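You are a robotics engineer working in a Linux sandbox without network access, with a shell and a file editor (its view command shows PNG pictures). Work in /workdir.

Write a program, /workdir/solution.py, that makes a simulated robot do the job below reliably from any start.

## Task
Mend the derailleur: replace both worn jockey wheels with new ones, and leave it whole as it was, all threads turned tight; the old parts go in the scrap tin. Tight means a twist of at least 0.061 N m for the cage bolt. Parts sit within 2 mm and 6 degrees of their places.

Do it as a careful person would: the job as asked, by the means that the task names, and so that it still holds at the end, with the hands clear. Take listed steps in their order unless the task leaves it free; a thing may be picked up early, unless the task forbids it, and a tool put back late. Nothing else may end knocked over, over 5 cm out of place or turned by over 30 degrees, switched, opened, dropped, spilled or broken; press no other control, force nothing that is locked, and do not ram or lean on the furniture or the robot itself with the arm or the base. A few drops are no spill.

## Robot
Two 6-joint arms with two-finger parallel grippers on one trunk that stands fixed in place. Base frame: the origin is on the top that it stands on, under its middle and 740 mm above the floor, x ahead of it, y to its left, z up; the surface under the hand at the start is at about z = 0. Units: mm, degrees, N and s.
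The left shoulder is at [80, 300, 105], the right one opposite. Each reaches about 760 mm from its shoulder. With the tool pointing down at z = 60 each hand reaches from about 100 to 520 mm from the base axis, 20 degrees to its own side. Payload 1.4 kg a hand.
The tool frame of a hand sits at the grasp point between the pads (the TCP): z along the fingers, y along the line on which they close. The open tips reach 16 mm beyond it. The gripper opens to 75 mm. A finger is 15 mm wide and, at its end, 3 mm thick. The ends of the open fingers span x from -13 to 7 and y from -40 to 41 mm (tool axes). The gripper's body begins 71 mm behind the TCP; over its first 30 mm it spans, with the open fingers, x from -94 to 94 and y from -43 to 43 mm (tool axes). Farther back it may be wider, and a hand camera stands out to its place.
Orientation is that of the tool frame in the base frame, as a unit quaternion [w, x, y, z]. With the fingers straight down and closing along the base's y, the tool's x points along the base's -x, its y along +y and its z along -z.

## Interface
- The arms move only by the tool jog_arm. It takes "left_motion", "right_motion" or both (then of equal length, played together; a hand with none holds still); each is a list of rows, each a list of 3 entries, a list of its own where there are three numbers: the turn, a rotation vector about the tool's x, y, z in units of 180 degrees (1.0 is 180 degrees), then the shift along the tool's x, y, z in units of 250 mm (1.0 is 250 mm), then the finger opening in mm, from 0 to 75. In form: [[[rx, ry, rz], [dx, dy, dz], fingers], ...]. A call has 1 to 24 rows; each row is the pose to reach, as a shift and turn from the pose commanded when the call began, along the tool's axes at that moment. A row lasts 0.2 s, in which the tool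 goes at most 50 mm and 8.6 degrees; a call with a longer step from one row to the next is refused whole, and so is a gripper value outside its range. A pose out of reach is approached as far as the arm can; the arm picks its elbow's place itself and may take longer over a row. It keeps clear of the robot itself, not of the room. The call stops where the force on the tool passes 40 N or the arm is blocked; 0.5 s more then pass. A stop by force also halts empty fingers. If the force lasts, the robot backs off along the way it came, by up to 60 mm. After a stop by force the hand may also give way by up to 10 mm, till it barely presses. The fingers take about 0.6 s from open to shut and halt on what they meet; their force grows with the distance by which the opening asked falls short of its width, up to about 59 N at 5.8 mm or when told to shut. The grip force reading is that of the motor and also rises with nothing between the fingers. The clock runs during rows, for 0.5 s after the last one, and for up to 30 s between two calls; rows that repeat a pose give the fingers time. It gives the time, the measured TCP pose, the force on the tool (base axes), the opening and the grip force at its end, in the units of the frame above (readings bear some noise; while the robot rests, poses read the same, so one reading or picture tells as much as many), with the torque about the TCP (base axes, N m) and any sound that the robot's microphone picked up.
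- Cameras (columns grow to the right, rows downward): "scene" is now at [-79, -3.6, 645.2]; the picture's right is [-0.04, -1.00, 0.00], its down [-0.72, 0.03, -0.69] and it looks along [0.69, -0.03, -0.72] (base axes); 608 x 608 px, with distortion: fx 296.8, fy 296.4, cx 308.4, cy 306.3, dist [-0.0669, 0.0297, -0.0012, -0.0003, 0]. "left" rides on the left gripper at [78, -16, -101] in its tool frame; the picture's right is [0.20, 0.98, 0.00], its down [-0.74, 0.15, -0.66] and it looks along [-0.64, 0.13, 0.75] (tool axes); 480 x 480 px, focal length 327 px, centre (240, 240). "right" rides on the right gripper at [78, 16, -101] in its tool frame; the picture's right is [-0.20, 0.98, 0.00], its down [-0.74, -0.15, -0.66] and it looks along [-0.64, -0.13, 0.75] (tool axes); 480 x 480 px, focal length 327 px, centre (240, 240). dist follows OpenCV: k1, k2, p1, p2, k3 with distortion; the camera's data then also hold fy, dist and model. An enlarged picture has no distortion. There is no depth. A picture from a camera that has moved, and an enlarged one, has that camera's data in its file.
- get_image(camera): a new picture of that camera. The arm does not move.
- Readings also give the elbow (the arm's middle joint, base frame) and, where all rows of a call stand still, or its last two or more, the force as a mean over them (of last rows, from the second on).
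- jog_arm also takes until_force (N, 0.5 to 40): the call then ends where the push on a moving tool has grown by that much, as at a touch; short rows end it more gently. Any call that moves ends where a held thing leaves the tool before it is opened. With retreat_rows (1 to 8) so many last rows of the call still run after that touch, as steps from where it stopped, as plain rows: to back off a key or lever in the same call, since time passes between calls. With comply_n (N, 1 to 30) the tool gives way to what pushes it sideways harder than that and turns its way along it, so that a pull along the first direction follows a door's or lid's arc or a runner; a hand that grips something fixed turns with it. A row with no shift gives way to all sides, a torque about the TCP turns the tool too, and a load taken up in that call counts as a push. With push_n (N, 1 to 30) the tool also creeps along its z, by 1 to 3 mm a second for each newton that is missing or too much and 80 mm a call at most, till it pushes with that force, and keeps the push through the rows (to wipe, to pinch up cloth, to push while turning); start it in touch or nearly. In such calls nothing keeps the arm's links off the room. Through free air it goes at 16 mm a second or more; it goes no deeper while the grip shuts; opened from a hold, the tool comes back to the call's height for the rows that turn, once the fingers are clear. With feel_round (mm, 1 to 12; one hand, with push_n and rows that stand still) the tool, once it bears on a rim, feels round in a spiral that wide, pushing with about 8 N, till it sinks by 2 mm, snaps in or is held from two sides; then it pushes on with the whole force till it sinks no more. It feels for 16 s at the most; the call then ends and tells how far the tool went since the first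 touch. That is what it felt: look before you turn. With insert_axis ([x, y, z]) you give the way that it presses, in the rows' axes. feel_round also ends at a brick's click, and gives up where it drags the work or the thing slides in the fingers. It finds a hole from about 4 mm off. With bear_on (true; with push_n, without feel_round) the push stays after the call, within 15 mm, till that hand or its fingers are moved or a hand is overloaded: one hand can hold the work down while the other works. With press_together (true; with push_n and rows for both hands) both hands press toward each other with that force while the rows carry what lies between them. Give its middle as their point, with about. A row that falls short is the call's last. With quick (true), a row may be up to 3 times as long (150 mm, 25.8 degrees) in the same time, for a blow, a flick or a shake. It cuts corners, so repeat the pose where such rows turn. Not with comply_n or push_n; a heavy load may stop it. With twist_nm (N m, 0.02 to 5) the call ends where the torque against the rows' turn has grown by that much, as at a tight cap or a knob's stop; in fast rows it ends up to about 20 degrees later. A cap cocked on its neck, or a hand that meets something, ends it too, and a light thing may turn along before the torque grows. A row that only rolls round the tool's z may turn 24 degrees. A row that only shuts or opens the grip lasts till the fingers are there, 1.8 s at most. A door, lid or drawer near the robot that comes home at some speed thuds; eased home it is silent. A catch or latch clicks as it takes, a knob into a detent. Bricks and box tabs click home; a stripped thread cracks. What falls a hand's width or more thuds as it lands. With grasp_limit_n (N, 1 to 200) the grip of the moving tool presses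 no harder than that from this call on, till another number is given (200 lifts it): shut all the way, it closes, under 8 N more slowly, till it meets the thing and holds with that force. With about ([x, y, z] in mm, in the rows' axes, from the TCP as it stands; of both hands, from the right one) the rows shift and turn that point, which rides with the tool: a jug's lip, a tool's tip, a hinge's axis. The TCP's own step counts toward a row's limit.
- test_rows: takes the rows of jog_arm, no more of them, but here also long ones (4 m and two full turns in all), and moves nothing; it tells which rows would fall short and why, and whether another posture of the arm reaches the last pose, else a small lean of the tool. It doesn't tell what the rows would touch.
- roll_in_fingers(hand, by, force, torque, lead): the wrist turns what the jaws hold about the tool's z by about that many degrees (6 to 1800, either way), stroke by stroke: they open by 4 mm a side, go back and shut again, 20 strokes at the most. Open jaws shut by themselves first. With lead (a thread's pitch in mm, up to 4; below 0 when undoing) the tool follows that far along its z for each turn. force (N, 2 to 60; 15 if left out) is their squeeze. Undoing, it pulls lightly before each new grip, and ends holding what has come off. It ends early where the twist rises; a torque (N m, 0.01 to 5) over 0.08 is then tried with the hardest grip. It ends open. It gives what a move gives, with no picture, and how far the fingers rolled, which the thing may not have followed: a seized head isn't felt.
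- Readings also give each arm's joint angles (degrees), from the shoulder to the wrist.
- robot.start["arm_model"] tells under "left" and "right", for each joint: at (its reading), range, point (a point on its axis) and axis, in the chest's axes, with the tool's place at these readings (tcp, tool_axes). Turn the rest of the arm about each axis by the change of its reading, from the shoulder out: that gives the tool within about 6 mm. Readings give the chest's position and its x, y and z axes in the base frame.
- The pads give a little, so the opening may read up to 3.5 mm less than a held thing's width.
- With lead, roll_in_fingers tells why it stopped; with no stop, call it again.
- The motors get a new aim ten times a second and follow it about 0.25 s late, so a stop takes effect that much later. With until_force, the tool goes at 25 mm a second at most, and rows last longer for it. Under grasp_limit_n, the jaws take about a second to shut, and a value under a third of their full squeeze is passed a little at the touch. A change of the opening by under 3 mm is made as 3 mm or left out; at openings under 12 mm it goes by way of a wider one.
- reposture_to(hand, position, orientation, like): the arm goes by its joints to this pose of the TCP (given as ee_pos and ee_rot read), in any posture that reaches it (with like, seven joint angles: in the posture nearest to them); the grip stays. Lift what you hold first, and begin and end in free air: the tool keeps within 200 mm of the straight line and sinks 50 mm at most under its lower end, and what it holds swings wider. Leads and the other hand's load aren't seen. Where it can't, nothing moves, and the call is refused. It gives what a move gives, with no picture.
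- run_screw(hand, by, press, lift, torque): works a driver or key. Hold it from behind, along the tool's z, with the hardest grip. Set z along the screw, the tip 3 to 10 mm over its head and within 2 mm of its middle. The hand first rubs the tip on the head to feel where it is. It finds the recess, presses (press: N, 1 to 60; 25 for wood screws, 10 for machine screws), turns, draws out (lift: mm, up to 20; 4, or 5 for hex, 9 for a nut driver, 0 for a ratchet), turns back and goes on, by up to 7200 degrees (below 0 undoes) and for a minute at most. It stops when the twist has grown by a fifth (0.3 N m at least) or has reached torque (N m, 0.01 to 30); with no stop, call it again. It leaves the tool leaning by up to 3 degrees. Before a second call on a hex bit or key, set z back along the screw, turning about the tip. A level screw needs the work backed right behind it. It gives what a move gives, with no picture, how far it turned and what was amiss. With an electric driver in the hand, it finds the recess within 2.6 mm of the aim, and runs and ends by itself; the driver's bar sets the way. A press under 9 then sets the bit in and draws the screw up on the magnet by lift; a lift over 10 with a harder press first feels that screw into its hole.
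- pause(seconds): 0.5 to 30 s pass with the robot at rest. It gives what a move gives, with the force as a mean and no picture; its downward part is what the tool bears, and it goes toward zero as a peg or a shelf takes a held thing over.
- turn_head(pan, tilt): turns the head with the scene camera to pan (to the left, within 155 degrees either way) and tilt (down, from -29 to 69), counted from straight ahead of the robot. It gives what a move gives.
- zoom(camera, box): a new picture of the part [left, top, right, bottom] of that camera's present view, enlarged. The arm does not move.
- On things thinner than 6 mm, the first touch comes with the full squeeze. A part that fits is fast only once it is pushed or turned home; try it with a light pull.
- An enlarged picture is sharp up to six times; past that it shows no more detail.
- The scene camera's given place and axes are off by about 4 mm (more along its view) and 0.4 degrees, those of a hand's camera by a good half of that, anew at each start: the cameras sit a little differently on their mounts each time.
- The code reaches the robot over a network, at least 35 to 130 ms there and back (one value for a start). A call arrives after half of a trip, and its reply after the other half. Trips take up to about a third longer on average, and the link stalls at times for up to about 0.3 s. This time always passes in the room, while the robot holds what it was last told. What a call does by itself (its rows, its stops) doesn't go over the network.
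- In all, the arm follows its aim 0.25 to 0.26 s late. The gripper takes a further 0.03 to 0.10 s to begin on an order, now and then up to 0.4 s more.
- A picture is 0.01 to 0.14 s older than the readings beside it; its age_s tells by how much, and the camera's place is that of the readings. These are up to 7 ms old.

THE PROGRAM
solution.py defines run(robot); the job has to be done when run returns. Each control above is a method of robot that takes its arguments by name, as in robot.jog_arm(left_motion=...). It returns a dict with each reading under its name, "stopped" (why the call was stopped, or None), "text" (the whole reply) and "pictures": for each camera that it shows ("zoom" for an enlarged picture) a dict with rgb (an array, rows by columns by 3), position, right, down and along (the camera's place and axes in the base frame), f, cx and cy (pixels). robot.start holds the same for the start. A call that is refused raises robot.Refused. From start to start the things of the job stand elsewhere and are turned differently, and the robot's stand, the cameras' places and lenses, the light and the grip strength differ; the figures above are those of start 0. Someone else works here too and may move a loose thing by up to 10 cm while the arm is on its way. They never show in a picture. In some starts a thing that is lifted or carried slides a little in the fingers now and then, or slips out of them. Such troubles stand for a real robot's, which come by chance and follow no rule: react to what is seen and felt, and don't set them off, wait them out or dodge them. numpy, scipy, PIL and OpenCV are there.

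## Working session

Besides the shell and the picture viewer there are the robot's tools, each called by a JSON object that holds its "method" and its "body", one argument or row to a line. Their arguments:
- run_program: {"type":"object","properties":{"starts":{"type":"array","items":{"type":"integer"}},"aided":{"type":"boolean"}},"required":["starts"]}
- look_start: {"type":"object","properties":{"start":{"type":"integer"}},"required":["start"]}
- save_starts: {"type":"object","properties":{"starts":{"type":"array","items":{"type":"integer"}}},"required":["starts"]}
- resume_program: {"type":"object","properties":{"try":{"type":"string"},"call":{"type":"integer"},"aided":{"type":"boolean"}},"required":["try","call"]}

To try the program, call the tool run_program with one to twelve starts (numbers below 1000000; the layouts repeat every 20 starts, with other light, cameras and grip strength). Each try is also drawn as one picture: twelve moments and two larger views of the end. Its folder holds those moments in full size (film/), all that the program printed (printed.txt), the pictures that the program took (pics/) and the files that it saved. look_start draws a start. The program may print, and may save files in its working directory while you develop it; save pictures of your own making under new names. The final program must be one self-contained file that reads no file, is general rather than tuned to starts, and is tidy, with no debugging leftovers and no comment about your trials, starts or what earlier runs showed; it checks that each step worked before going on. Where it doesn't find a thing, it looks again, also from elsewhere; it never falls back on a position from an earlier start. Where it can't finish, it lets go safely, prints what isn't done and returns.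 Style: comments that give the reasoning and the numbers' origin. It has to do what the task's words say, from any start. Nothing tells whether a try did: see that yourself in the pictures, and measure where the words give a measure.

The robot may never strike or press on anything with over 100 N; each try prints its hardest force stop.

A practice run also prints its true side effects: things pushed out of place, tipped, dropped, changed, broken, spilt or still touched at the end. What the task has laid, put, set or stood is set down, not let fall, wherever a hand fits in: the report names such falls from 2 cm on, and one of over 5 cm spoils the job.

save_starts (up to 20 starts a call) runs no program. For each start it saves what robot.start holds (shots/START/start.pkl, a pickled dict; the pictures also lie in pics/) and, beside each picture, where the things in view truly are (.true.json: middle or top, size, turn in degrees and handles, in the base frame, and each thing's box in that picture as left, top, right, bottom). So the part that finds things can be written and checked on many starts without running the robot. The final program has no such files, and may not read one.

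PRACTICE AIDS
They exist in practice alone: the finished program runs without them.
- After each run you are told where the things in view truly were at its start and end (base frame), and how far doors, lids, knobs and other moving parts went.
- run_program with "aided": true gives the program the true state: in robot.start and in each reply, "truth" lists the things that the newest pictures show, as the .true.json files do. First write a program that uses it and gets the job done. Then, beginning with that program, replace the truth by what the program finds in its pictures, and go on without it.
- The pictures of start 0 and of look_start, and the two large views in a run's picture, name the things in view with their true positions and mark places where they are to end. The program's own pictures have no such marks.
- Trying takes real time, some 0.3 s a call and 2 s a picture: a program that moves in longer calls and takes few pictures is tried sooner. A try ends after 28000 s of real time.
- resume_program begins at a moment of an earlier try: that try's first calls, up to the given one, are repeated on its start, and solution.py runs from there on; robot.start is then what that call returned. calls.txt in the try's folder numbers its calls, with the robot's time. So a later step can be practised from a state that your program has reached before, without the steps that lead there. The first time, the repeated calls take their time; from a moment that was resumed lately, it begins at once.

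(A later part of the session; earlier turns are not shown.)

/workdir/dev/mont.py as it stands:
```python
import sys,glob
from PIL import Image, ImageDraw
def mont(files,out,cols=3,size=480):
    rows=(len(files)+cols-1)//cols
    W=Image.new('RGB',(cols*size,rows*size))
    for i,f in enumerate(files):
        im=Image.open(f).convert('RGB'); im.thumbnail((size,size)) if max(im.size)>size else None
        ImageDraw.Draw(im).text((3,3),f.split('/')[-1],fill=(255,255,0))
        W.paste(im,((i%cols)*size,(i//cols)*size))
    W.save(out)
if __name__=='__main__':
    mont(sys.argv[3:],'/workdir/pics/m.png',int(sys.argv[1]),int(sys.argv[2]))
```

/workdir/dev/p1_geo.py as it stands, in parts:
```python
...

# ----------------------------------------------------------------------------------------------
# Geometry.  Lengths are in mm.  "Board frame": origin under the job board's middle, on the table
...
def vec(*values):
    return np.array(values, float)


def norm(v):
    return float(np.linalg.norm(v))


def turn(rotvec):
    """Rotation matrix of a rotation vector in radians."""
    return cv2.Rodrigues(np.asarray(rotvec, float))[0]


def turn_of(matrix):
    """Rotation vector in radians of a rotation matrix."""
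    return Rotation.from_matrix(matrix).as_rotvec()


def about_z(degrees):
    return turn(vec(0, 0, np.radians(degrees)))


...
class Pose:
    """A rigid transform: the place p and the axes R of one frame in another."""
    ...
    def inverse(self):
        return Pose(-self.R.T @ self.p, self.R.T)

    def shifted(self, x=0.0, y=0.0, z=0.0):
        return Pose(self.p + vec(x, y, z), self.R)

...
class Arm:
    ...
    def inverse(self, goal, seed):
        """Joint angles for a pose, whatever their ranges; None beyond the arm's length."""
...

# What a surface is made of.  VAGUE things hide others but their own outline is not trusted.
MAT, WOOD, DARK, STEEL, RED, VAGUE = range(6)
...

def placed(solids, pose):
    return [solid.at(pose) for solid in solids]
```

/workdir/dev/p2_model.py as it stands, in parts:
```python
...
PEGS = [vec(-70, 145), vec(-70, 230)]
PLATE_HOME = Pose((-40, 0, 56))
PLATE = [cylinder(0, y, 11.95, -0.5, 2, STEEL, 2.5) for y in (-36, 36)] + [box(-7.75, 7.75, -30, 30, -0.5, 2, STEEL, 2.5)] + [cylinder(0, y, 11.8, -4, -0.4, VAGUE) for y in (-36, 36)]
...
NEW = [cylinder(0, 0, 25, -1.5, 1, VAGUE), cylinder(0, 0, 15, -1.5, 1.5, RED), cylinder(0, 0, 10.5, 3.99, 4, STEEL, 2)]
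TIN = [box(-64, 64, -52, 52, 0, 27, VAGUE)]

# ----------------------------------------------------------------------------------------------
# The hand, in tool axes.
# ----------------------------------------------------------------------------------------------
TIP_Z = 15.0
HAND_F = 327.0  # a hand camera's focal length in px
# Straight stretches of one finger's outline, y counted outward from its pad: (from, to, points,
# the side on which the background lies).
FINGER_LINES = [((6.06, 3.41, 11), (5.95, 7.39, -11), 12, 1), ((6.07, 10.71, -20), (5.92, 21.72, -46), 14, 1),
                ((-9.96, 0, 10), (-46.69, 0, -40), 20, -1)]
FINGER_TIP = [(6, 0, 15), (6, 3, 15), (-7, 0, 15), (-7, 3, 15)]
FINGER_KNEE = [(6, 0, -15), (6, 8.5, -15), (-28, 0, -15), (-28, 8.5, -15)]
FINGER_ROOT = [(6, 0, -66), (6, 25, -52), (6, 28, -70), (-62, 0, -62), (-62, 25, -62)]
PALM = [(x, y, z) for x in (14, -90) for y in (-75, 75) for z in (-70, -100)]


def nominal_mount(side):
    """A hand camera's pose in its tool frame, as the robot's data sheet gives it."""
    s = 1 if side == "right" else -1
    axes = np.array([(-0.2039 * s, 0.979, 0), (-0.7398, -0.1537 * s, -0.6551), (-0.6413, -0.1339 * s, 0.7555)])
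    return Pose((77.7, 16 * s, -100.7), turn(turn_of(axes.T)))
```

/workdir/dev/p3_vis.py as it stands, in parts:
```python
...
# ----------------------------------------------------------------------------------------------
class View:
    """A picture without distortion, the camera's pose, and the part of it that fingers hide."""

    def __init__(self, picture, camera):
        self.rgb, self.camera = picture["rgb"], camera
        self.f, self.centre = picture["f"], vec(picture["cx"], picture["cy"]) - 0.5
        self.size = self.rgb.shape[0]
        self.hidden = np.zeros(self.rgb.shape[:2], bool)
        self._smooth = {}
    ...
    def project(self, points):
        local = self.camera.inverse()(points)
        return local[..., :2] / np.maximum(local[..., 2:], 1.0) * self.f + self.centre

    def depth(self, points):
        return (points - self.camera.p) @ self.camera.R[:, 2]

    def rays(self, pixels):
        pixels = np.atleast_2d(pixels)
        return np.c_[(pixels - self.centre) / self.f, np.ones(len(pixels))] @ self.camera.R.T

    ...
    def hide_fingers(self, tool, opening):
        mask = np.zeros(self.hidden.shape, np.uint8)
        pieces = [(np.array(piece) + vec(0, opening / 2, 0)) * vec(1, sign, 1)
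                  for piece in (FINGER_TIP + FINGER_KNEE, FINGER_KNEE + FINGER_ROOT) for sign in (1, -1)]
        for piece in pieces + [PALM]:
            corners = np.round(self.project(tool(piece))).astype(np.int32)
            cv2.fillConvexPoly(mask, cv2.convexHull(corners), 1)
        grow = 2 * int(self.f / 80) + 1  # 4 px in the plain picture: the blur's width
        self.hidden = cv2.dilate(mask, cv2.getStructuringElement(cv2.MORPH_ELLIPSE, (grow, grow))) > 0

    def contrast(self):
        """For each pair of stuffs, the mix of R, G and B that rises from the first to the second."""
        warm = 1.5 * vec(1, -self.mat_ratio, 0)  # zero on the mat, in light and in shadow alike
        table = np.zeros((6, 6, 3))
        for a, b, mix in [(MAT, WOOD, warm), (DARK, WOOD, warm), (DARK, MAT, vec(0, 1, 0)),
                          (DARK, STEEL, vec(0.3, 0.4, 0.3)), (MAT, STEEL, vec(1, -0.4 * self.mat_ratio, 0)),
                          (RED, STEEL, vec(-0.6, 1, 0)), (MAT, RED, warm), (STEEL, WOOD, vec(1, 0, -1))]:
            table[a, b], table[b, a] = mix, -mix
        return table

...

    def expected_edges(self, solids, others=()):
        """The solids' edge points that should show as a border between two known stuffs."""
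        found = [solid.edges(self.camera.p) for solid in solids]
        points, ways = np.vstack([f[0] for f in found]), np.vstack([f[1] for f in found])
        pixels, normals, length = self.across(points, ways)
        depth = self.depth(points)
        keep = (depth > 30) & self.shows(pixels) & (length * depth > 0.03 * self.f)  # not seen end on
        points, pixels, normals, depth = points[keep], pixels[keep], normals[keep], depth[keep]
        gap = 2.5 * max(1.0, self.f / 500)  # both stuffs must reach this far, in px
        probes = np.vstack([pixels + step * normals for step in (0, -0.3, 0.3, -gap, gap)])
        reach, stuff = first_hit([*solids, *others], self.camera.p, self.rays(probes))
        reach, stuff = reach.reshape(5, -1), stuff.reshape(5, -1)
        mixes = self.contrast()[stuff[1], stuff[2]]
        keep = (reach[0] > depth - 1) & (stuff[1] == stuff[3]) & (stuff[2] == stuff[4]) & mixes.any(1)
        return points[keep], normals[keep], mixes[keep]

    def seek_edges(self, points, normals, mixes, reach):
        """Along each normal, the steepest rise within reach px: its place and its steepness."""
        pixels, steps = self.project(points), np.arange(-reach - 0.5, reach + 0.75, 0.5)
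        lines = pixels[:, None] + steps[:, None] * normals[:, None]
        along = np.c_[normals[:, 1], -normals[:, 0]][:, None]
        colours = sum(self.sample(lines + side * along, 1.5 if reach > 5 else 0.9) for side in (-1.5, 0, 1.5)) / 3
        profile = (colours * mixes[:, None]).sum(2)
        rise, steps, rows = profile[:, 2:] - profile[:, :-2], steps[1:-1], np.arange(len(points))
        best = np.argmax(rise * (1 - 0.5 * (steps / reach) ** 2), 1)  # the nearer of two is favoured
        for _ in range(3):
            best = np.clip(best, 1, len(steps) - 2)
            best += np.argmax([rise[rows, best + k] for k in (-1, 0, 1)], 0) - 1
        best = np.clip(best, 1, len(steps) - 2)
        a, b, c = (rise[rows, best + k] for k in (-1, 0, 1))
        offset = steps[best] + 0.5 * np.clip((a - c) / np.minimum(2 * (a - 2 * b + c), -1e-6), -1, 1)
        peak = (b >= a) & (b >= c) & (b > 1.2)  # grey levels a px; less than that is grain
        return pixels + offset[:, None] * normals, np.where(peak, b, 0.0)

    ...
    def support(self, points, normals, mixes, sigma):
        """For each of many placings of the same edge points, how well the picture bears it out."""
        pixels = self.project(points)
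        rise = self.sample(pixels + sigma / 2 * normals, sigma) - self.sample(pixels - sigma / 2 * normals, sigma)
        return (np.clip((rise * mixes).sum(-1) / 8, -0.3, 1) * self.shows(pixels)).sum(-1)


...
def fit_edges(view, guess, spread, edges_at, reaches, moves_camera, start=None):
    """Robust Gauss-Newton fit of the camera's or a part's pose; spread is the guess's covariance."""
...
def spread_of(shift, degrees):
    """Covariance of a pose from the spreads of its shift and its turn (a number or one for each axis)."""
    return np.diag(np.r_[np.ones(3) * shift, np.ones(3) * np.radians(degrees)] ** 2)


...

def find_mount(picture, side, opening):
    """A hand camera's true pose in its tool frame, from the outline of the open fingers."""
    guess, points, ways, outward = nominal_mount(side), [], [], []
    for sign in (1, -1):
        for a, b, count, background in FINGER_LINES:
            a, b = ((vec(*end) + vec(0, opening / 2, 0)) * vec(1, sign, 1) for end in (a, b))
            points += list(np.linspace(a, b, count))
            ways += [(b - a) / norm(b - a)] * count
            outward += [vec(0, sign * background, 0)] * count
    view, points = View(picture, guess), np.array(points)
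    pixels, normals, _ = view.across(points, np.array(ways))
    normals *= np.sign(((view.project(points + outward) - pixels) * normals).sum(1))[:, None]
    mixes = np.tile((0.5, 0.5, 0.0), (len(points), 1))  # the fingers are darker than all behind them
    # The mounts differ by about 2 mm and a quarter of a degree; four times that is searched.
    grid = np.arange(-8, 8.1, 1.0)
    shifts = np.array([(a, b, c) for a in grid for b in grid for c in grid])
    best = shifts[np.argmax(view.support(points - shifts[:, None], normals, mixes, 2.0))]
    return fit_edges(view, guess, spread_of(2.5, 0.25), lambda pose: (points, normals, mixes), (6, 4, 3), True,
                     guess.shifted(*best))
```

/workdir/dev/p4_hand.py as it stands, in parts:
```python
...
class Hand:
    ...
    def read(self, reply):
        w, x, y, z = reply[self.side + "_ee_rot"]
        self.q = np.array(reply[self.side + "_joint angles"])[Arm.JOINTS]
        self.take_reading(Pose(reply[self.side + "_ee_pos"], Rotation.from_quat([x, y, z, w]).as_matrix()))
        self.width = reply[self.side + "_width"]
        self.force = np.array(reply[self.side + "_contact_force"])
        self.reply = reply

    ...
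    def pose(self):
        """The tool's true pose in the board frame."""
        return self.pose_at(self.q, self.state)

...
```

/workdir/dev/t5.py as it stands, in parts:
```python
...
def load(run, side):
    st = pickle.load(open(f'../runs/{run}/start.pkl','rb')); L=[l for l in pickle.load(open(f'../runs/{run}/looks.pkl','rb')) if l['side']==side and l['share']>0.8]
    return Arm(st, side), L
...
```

View /workdir/pics/m.png

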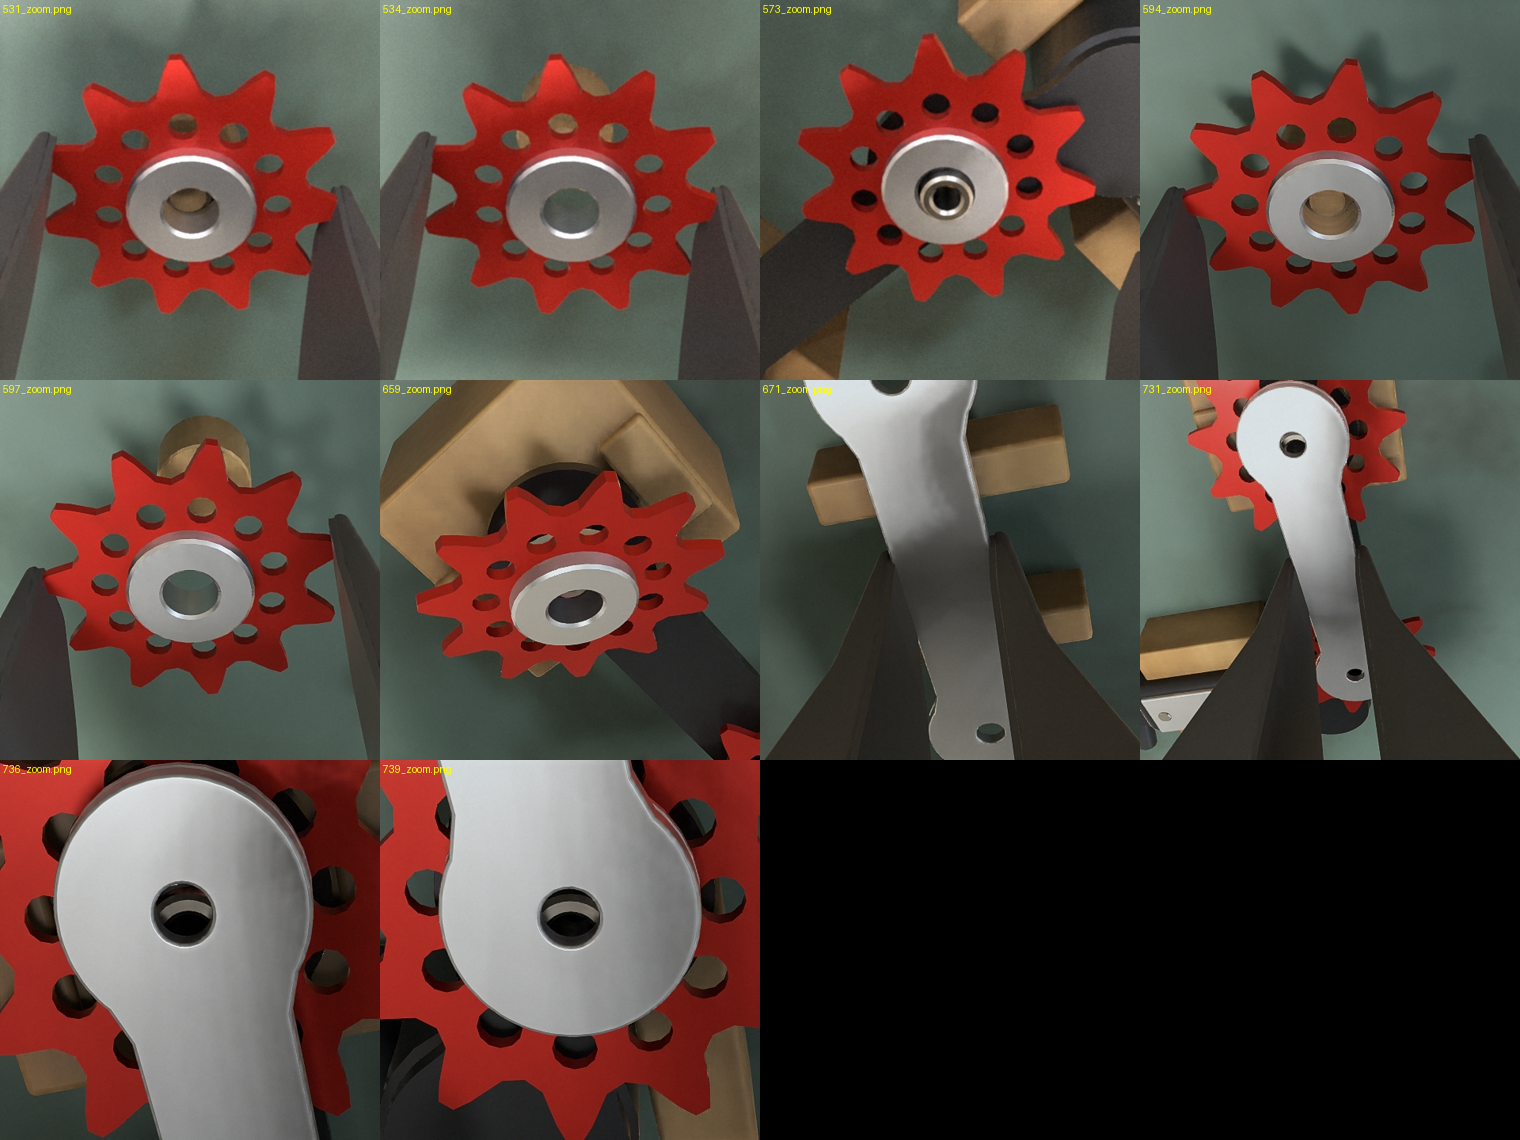

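```bash
cd /workdir/dev; cat > lib2.py <<'E'
import pickle, glob, json, os
exec(open('/workdir/dev/p1_geo.py').read()); exec(open('/workdir/dev/p2_model.py').read()); exec(open('/workdir/dev/p3_vis.py').read())
np.set_printoptions(precision=2, suppress=True, linewidth=200)
def zoom_view(run, n):
    d=f'/workdir/runs/{run}'; L=pickle.load(open(d+'/looks.pkl','rb'))
    files=sorted(f for f in glob.glob(d+'/pics/*.json') if 'true' not in f)
    def cam(j): return Pose(j['position'], turn(turn_of(np.array([j['right'],j['down'],j['along']]).T)))
    j=json.load(open(f'{d}/pics/{n:03d}_zoom.json'))
    return j, L, files
E
python3 - <<'E'
import json,glob
print(open('/workdir/runs/016_start0/pics/594_zoom.json').read()[:600])
print([f.split('/')[-1][:-4] for f in sorted(glob.glob('/workdir/runs/016_start0/pics/*.png'))])
import pickle
L=pickle.load(open('/workdir/runs/016_start0/looks.pkl','rb')); print([(i,l['side'][0],l['t']) for i,l in enumerate(L)])
E
```

```text
{"position": [203.1, 37.7, 143.4], "right": [-0.7416, 0.6706, 0.0208], "down": [0.4876, 0.5174, 0.7033], "along": [0.4609, 0.5316, -0.7106], "f": 1047.7, "cx": 259.2, "cy": 348.8, "age_s": 0.055}
['515_left', '517_left', '530_left', '531_zoom', '532_left', '534_zoom', '535_left', '539_left', '543_left', '553_left', '562_left', '569_left', '570_left', '573_zoom', '574_left', '579_right', '593_right', '594_zoom', '595_right', '597_zoom', '598_right', '602_right', '609_right', '618_right', '627_right', '637_right', '646_right', '654_right', '656_right', '659_zoom', '660_right', '663_right', '670_right', '671_zoom', '672_right', '675_right', '677_right', '686_right', '695_right', '704_right', '713_right', '722_right', '729_right', '731_zoom', '732_right', '736_zoom', '737_right', '739_zoom']
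[(0, 'l', 745.8), (1, 'l', 748.0), (2, 'l', 762.1), (3, 'l', 769.3), (4, 'l', 773.5), (5, 'l', 782.7), (6, 'l', 791.8), (7, 'l', 799.0), (8, 'r', 811.3), (9, 'r', 825.5), (10, 'r', 832.2), (11, 'r', 839.4), (12, 'r', 848.8), (13, 'r', 858.1), (14, 'r', 867.5), (15, 'r', 876.6), (16, 'r', 884.8), (17, 'r', 892.1), (18, 'r', 900.1), (19, 'r', 905.0), (20, 'r', 906.4), (21, 'r', 914.0), (22, 'r', 922.7), (23, 'r', 931.3), (24, 'r', 940.0), (25, 'r', 948.8), (26, 'r', 955.5)]
```

```bash
cd /workdir/dev; cat > lib2.py <<'E'
import pickle, glob, json, os
exec(open('/workdir/dev/p1_geo.py').read()); exec(open('/workdir/dev/p2_model.py').read()); exec(open('/workdir/dev/p3_vis.py').read())
np.set_printoptions(precision=2, suppress=True, linewidth=200)
def zoom_view(run, n, look):
    d=f'/workdir/runs/{run}'; l=pickle.load(open(d+'/looks.pkl','rb'))[look]
    j=json.load(open(f'{d}/pics/{n:03d}_zoom.json')); j['rgb']=cv2.imread(f'{d}/pics/{n:03d}_zoom.png')[...,::-1].copy()
    v=View(j,Pose(l['p'],l['R'])); v.tool=v.camera@Pose(l['mp'],l['mR']).inverse(); v.hide_fingers(v.tool,l['width']); return v
def rectify(v, c, z, half=28, s=14):
    g=(np.arange(2*half*s)+.5)/s-half; X,Y=np.meshgrid(g,g)
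    P=np.stack([c[0]-Y,c[1]-X,np.full_like(X,z)],-1); u=v.project(P).astype(np.float32)
    return cv2.remap(v.rgb,u[...,0],u[...,1],cv2.INTER_CUBIC)
E
cat > t8.py <<'E'
exec(open('lib2.py').read())
v=zoom_view('016_start0',594,9)
ims=[]
for z in (26.5,29):
    im=rectify(v,(-70,145),z).copy()
    for r in (4.75,10.5,14.6,18,24): cv2.circle(im,(392,392),int(r*14),(0,255,255),1)
    ims.append(im)
cv2.imwrite('../pics/m.png',np.hstack(ims)[...,::-1])
# holes: blobs
for name,v,c in (('r',v,(-70,145)),('l',zoom_view('016_start0',531,2),(-70,230))):
    im=rectify(v,c,25).astype(float); red=(im[...,0]>2.2*im[...,1])
    n,lab,st,cen=cv2.connectedComponentsWithStats((~red).astype(np.uint8))
    P=np.array([cen[i]/14-28 for i in range(1,n) if 400<st[i,4]<4000])
    A=np.c_[2*P,np.ones(len(P))]; s=np.linalg.lstsq(A,(P**2).sum(1),rcond=None)[0]; print(name,len(P),s[:2],np.sqrt(s[2]+s[0]**2+s[1]**2), np.sort(np.degrees(np.arctan2(*(P-s[:2]).T[::-1]))%(360/11)))
E
python3 t8.py
```

```text
r 7 [-0.39  0.14] 14.234858549780729 [16.21 16.29 16.39 16.42 16.53 16.62 16.62]
l 7 [ 0.13 -0.88] 14.301346774722742 [15.01 15.12 15.25 15.26 15.38 15.59 15.64]
```

View /workdir/pics/m.png

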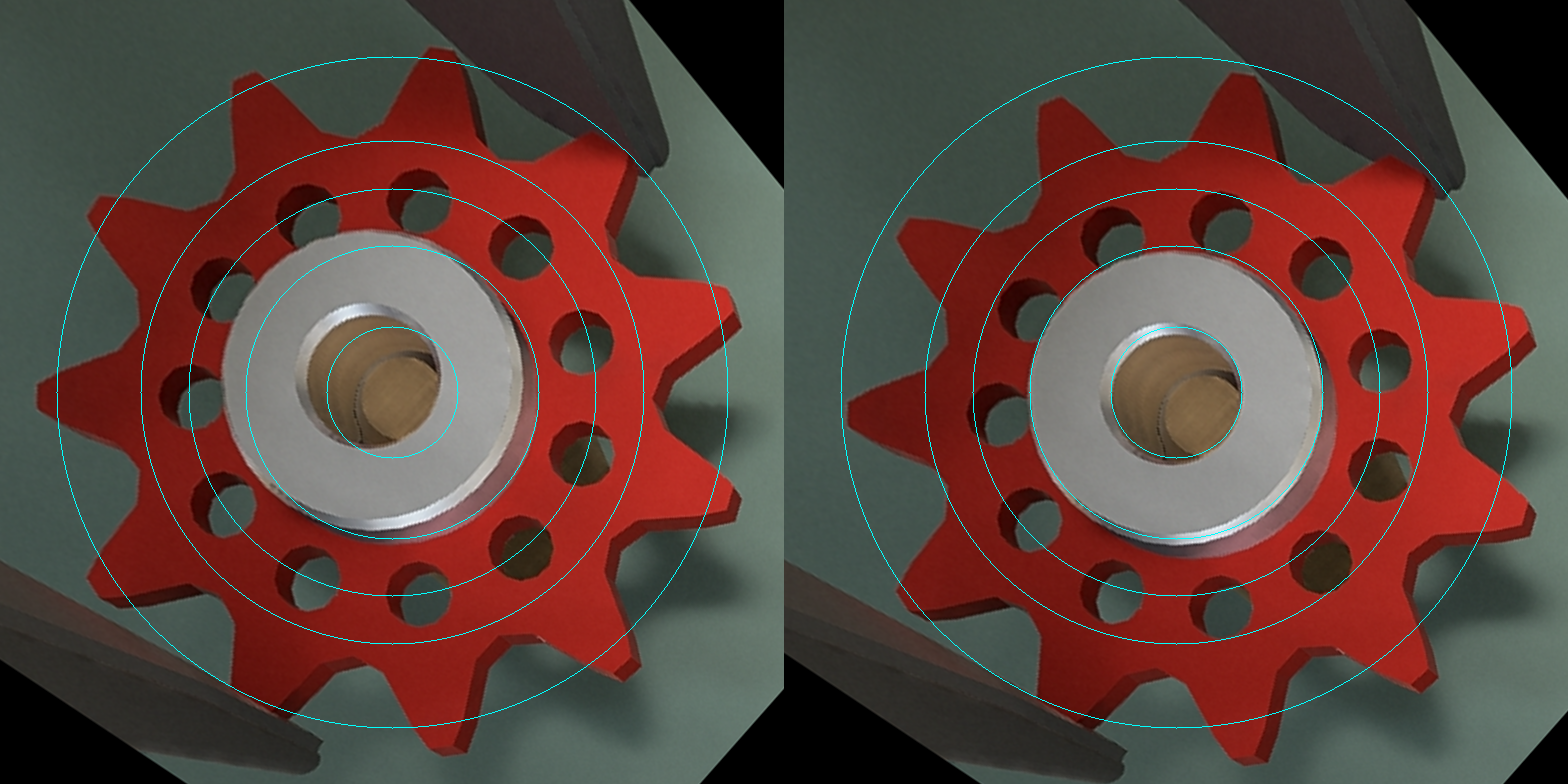

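```bash
cd /workdir/dev; python3 - <<'E'
s=open('p1_geo.py').read()
a=s.index('# What a surface is made of'); b=s.index('def placed(')
s=s[:a]+'''# What a surface is made of.  VAGUE things hide others but their own outline is not trusted;
# ANY stands for a background that is not known.
MAT, WOOD, DARK, STEEL, RED, VAGUE, ANY = range(7)


class Solid:
    """A convex prism along its frame's z, with points on its edges for the cameras to find.

    circle (x, y, radius) marks it as a cylinder; holes are such circles, drilled through it.
    """

    def __init__(self, outline, z0, z1, stuff, spacing=None, circle=None, holes=(), pose=Pose()):
        self.outline, self.z0, self.z1, self.stuff = np.array(outline, float), z0, z1, stuff
        self.spacing, self.circle, self.holes, self.pose = spacing, circle, holes, pose
        sides = np.roll(self.outline, -1, 0) - self.outline
        out = np.c_[sides[:, 1], -sides[:, 0]] / np.linalg.norm(sides, axis=1)[:, None]
        self.normals = np.vstack([np.c_[out, np.zeros(len(out))], [[0, 0, 1], [0, 0, -1]]]) @ pose.R.T
        self.offsets = np.r_[(out * self.outline).sum(1), z1, -z0] + self.normals @ pose.p

    def at(self, pose):
        return Solid(self.outline, self.z0, self.z1, self.stuff, self.spacing, self.circle, self.holes, pose @ self.pose)

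    def edges(self, eye):
        """Points on the edges, and the edges' directions there."""
        points, ways = [np.zeros((0, 3))], [np.zeros((0, 3))]
        levels = [] if self.spacing is None else {self.z0, self.z1}

        def line(a, b):
            count = int(norm(b - a) / self.spacing)
            points.append(a + np.outer((np.arange(count) + 0.8) / (count + 0.6), b - a))
            ways.append(np.tile((b - a) / (norm(b - a) + 1e-9), (count, 1)))

        def rim(x, y, radius, z):
            out = ring(0, 0, 1, int(2 * np.pi * radius / self.spacing))
            points.append(np.c_[(x, y) + radius * out, np.full(len(out), z)])
            ways.append(np.c_[-out[:, 1], out[:, 0], np.zeros(len(out))])

        for z in levels:
            for circle in [*self.holes, self.circle] if self.circle else self.holes:
                rim(*circle, z)
            for a, b in [] if self.circle else zip(self.outline, np.roll(self.outline, -1, 0)):
                line(np.r_[a, z], np.r_[b, z])
        if levels:
            feet = self.outline
            if self.circle:  # a cylinder's flanks are the two lines where the sight grazes it
                sight = self.pose.inverse()(eye)[:2] - self.circle[:2]
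                angles = np.arctan2(sight[1], sight[0]) + vec(-1, 1) * np.arccos(min(1.0, self.circle[2] / norm(sight)))
                feet = self.circle[:2] + self.circle[2] * np.c_[np.cos(angles), np.sin(angles)]
            for foot in feet:
                line(np.r_[foot, self.z0], np.r_[foot, self.z1])
        return self.pose(np.vstack(points)), np.vstack(ways) @ self.pose.R.T

    def hit(self, eye, rays):
        """How far each ray goes till it meets the solid; infinite where it passes."""
        slope = rays @ self.normals.T
        slope[slope == 0] = 1e-12
        crossing = (self.offsets - self.normals @ eye) / slope
        enter, leave = np.where(slope < 0, crossing, -np.inf).max(1), np.where(slope > 0, crossing, np.inf).min(1)
        meets = (enter > 0) & (enter <= leave + 1e-6)
        if self.holes:
            holes = np.array(self.holes)
            ends = self.pose.inverse()(eye + rays * np.array([enter, leave])[..., None])
            meets &= ~(np.linalg.norm(ends[:, :, None, :2] - holes[:, :2], axis=3) < holes[:, 2]).all(0).any(1)
        return np.where(meets, enter, np.inf)

    def clearance(self, points):
        """About how far the nearest of the points is outside of the solid."""
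        return float((points @ self.normals.T - self.offsets).max(1).min())


def ring(x, y, radius, count):
    angles = np.arange(count) * 2 * np.pi / count
    return np.c_[x + radius * np.cos(angles), y + radius * np.sin(angles)]


def box(x0, x1, y0, y1, z0, z1, stuff, spacing=None):
    return Solid([(x0, y0), (x1, y0), (x1, y1), (x0, y1)], z0, z1, stuff, spacing)


def cylinder(x, y, radius, z0, z1, stuff, spacing=None, holes=()):
    # 20 sides, 0.6 % larger so that they straddle the circle.
    return Solid(ring(x, y, 1.006 * radius, 20), z0, z1, stuff, spacing, (x, y, radius), holes)


def first_hit(solids, eye, rays, beyond):
    """For each ray: how far it goes, and what it meets."""
    reaches = np.array([np.full(len(rays), 1e9)] + [solid.hit(eye, rays) for solid in solids])
    return reaches.min(0), np.array([beyond] + [solid.stuff for solid in solids])[reaches.argmin(0)]


'''+s[b:]
open('p1_geo.py','w').write(s)

s=open('p2_model.py').read()
a=s.index('PLATE_HOME'); b=s.index('# ------',a)
s=s[:a]+'''TIN = [box(-64, 64, -52, 52, 0, 27, VAGUE)]


def wheel_shape(stuff, hub, tip):
    """A jockey wheel of eleven teeth, about its middle; tip is a tooth's end (radius, half width)."""
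    tooth = Solid([(17.9, -3.7), (tip[0], -tip[1]), tip, (17.9, 3.7)], -1.1, 1.1, stuff, 1.5)
    holes = [(x, y, 2.25) for x, y in ring(0, 0, 14.25, 11)]
    return [cylinder(0, 0, 18.4, -1.1, 1.1, stuff, 1.5, holes), cylinder(0, 0, 10.6, -4, 3.7, hub, 1.5),
            *[tooth.at(Pose(R=about_z(k * 360 / 11))) for k in range(11)]]


NEW, WORN = wheel_shape(RED, STEEL, (25.0, 0.85)), wheel_shape(DARK, DARK, (24.4, 0.1))
# Steel mirrors the room, so of the plate and the posts only the top face's rim is sought.  The
# plate's and a post's origin is on that face, the bolt's at its tip.
PLATE = [box(-7.75, 7.75, -30, 30, 0, 0, STEEL, 1.5), box(-7, 7, -30, 30, -3, -0.2, VAGUE)]
for end in (-36, 36):
    PLATE += [cylinder(0, end, 11.9, 0, 0, STEEL, 1.0, [(0, end, 2.95)]), cylinder(0, end, 11, -4, -3, VAGUE, None, [(0, end, 9)])]
POST = [cylinder(0, 0, 4.0, -0.2, -0.2, STEEL, 0.5, [(0, 0, 2.5)])]
BOLT = [cylinder(0, 0, 2.45, 0.3, 8, STEEL, 0.5), cylinder(0, 0, 4.25, 8, 12.7, STEEL, 0.5)]

'''+s[b:]
open('p2_model.py','w').write(s)

s=open('p3_vis.py').read()
s=s.replace("grow = 2 * int(self.f / 80) + 1  # 4 px in the plain picture: the blur's width","grow = 11  # px: the width of the blur")
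s=s.replace("table = np.zeros((6, 6, 3))","table = np.zeros((7, 7, 3))")
s=s.replace("(STEEL, WOOD, vec(1, 0, -1))]:","(STEEL, WOOD, vec(1, 0, -1)),\n                          (ANY, RED, vec(0.6, -0.8, 0)), (DARK, ANY, vec(0, 1, 0)), (ANY, STEEL, EITHER_WAY)]:")
s=s.replace("class View:","EITHER_WAY = np.full(3, np.nan)  # a mix for an edge whose colours are not known\n\n\ndef rise_in(change, mixes):\n    \"\"\"How much of a change in colour goes the way that an edge should.\"\"\"\n    known = (change * mixes).sum(-1)\n    return np.where(np.isnan(known), 0.6 * np.linalg.norm(change, axis=-1), known)\n\n\nclass View:")
s=s.replace("def expected_edges(self, solids, others=()):","def expected_edges(self, solids, others=(), beyond=WOOD):")
s=s.replace("first_hit([*solids, *others], self.camera.p, self.rays(probes))","first_hit([*solids, *others], self.camera.p, self.rays(probes), beyond)")
s=s.replace("for step in (0, -0.3, 0.3, -gap, gap)])","for step in (0, -0.4 * gap, 0.4 * gap, -gap, gap)])")
s=s.replace("""        profile = (colours * mixes[:, None]).sum(2)
        rise, steps, rows = profile[:, 2:] - profile[:, :-2], steps[1:-1], np.arange(len(points))
""","""        rise, steps, rows = rise_in(colours[:, 2:] - colours[:, :-2], mixes[:, None]), steps[1:-1], np.arange(len(points))
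""")
s=s.replace("return (np.clip((rise * mixes).sum(-1) / 8, -0.3, 1)","return (np.clip(rise_in(rise, mixes) / 8, -0.3, 1)")
s=s.replace("def find_mount(",'''def find_part(view, shape, guess, spread, others=(), turns=(0,), wide=None):
    """A part's pose in the board frame.  Level shifts of up to wide mm and the given turns about
    its own axis are searched first; spread is how far it may then be bent from there."""
    def edges_at(pose):
        return view.expected_edges(placed(shape, pose), others, ANY)

    size = view.f / max(30.0, float(view.depth(guess.p)))  # px to a mm
    start, best = guess, 0.0
    for angle in turns if wide else ():
        turned = guess @ Pose(R=about_z(angle))
        points, normals, mixes = edges_at(turned)
        if len(points) >= 6:
            pick = np.linspace(0, len(points) - 1, min(len(points), 120)).astype(int)
            step = max(wide / 12, 2 / size)
            grid = np.arange(-wide, wide + step / 2, step)
            shifts = np.array([(x, y, 0) for x in grid for y in grid])
            scores = view.support(points[pick] + shifts[:, None], normals[pick], mixes[pick], round(0.7 * step * size, 1))
            if scores.max() / len(pick) > best:
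                start, best = turned.shifted(*shifts[scores.argmax()]), scores.max() / len(pick)
    return fit_edges(view, Pose(guess.p, start.R), spread, edges_at, (9, 5, 3), False, start)


def find_mount(''')
open('p3_vis.py','w').write(s)
E
cat > t9.py <<'E'
exec(open('lib2.py').read())
import time
def drawn(v,f,name):
    im=cv2.resize(v.rgb,None,fx=2,fy=2,interpolation=cv2.INTER_CUBIC)
    for u,g in zip(getattr(f,'pixels',[]),getattr(f,'agree',[])): cv2.circle(im,tuple(int(x) for x in np.round((u*2+.5)*16)),34,(0,255,0) if g else (255,0,255),-1,cv2.LINE_AA,4)
    cv2.imwrite(f'../pics/{name}.png',im[...,::-1])
T=np.arange(-16,17,4)
cases=[('016_start0',594,9,NEW,(-70,145,25),T),('016_start0',531,2,NEW,(-70,230,25),T),('016_start0',731,26,PLATE,(-40,-3,61),(0,)),
 ('014_start0',450,4,WORN,(-40,-36,50),T),('014_start0',505,11,POST,(-40,-36,56),(0,)),('014_start0',508,12,POST,(-40,36,56),(0,)),
 ('012_start0',140,2,BOLT,(-95,-129,30),(0,)),('012_start0',152,3,PLATE,(-40,0,58),(0,)),('014_start0',422,1,PLATE,(-40,0,58),(0,))]
if __name__=='__main__':
  for k,(run,n,l,shape,p,turns) in enumerate(cases):
    v=zoom_view(run,n,l); t=time.time()
    f=find_part(v,shape,Pose(p),spread_of((3,3,.3),(1,1,3 if len(turns)>1 or shape is PLATE else .01)),(),turns,4)
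    print(run,n,f.agreeing,round(f.share,2),f.pose.p,np.degrees(turn_of(f.pose.R)),'%.2fs'%(time.time()-t)); drawn(v,f,'f%d'%k)
E
python3 t9.py; cd ..; python3 dev/mont.py 3 520 pics/f[0-8].png
```

```text
016_start0 594 156 0.68 [-70.43 145.29  25.26] [ 1.17 -0.5  -8.24] 0.53s
016_start0 531 130 0.62 [-69.33 229.88  25.13] [-0.89 -1.36 -7.27] 0.65s
016_start0 731 71 0.62 [-38.83  -2.61  60.91] [-0.11  0.02  0.14] 0.05s
014_start0 450 51 0.29 [-40.73 -38.58  50.03] [  0.07  -0.15 -11.83] 0.46s
014_start0 505 58 0.72 [-40.83 -36.85  56.05] [ 0.42 -0.54 -0.  ] 0.04s
014_start0 508 67 0.83 [-39.96  35.22  56.05] [ 0.14 -0.2  -0.  ] 0.04s
012_start0 140 26 1.0 [ -93.71 -128.6    29.87] [ 0.36 -1.24 -0.  ] 0.03s
012_start0 152 63 0.9 [-39.07  -0.7   57.96] [-0.78  1.08 -0.6 ] 0.05s
014_start0 422 45 0.7 [-38.83  -1.28  58.07] [-0.07 -0.31 -0.32] 0.05s
```

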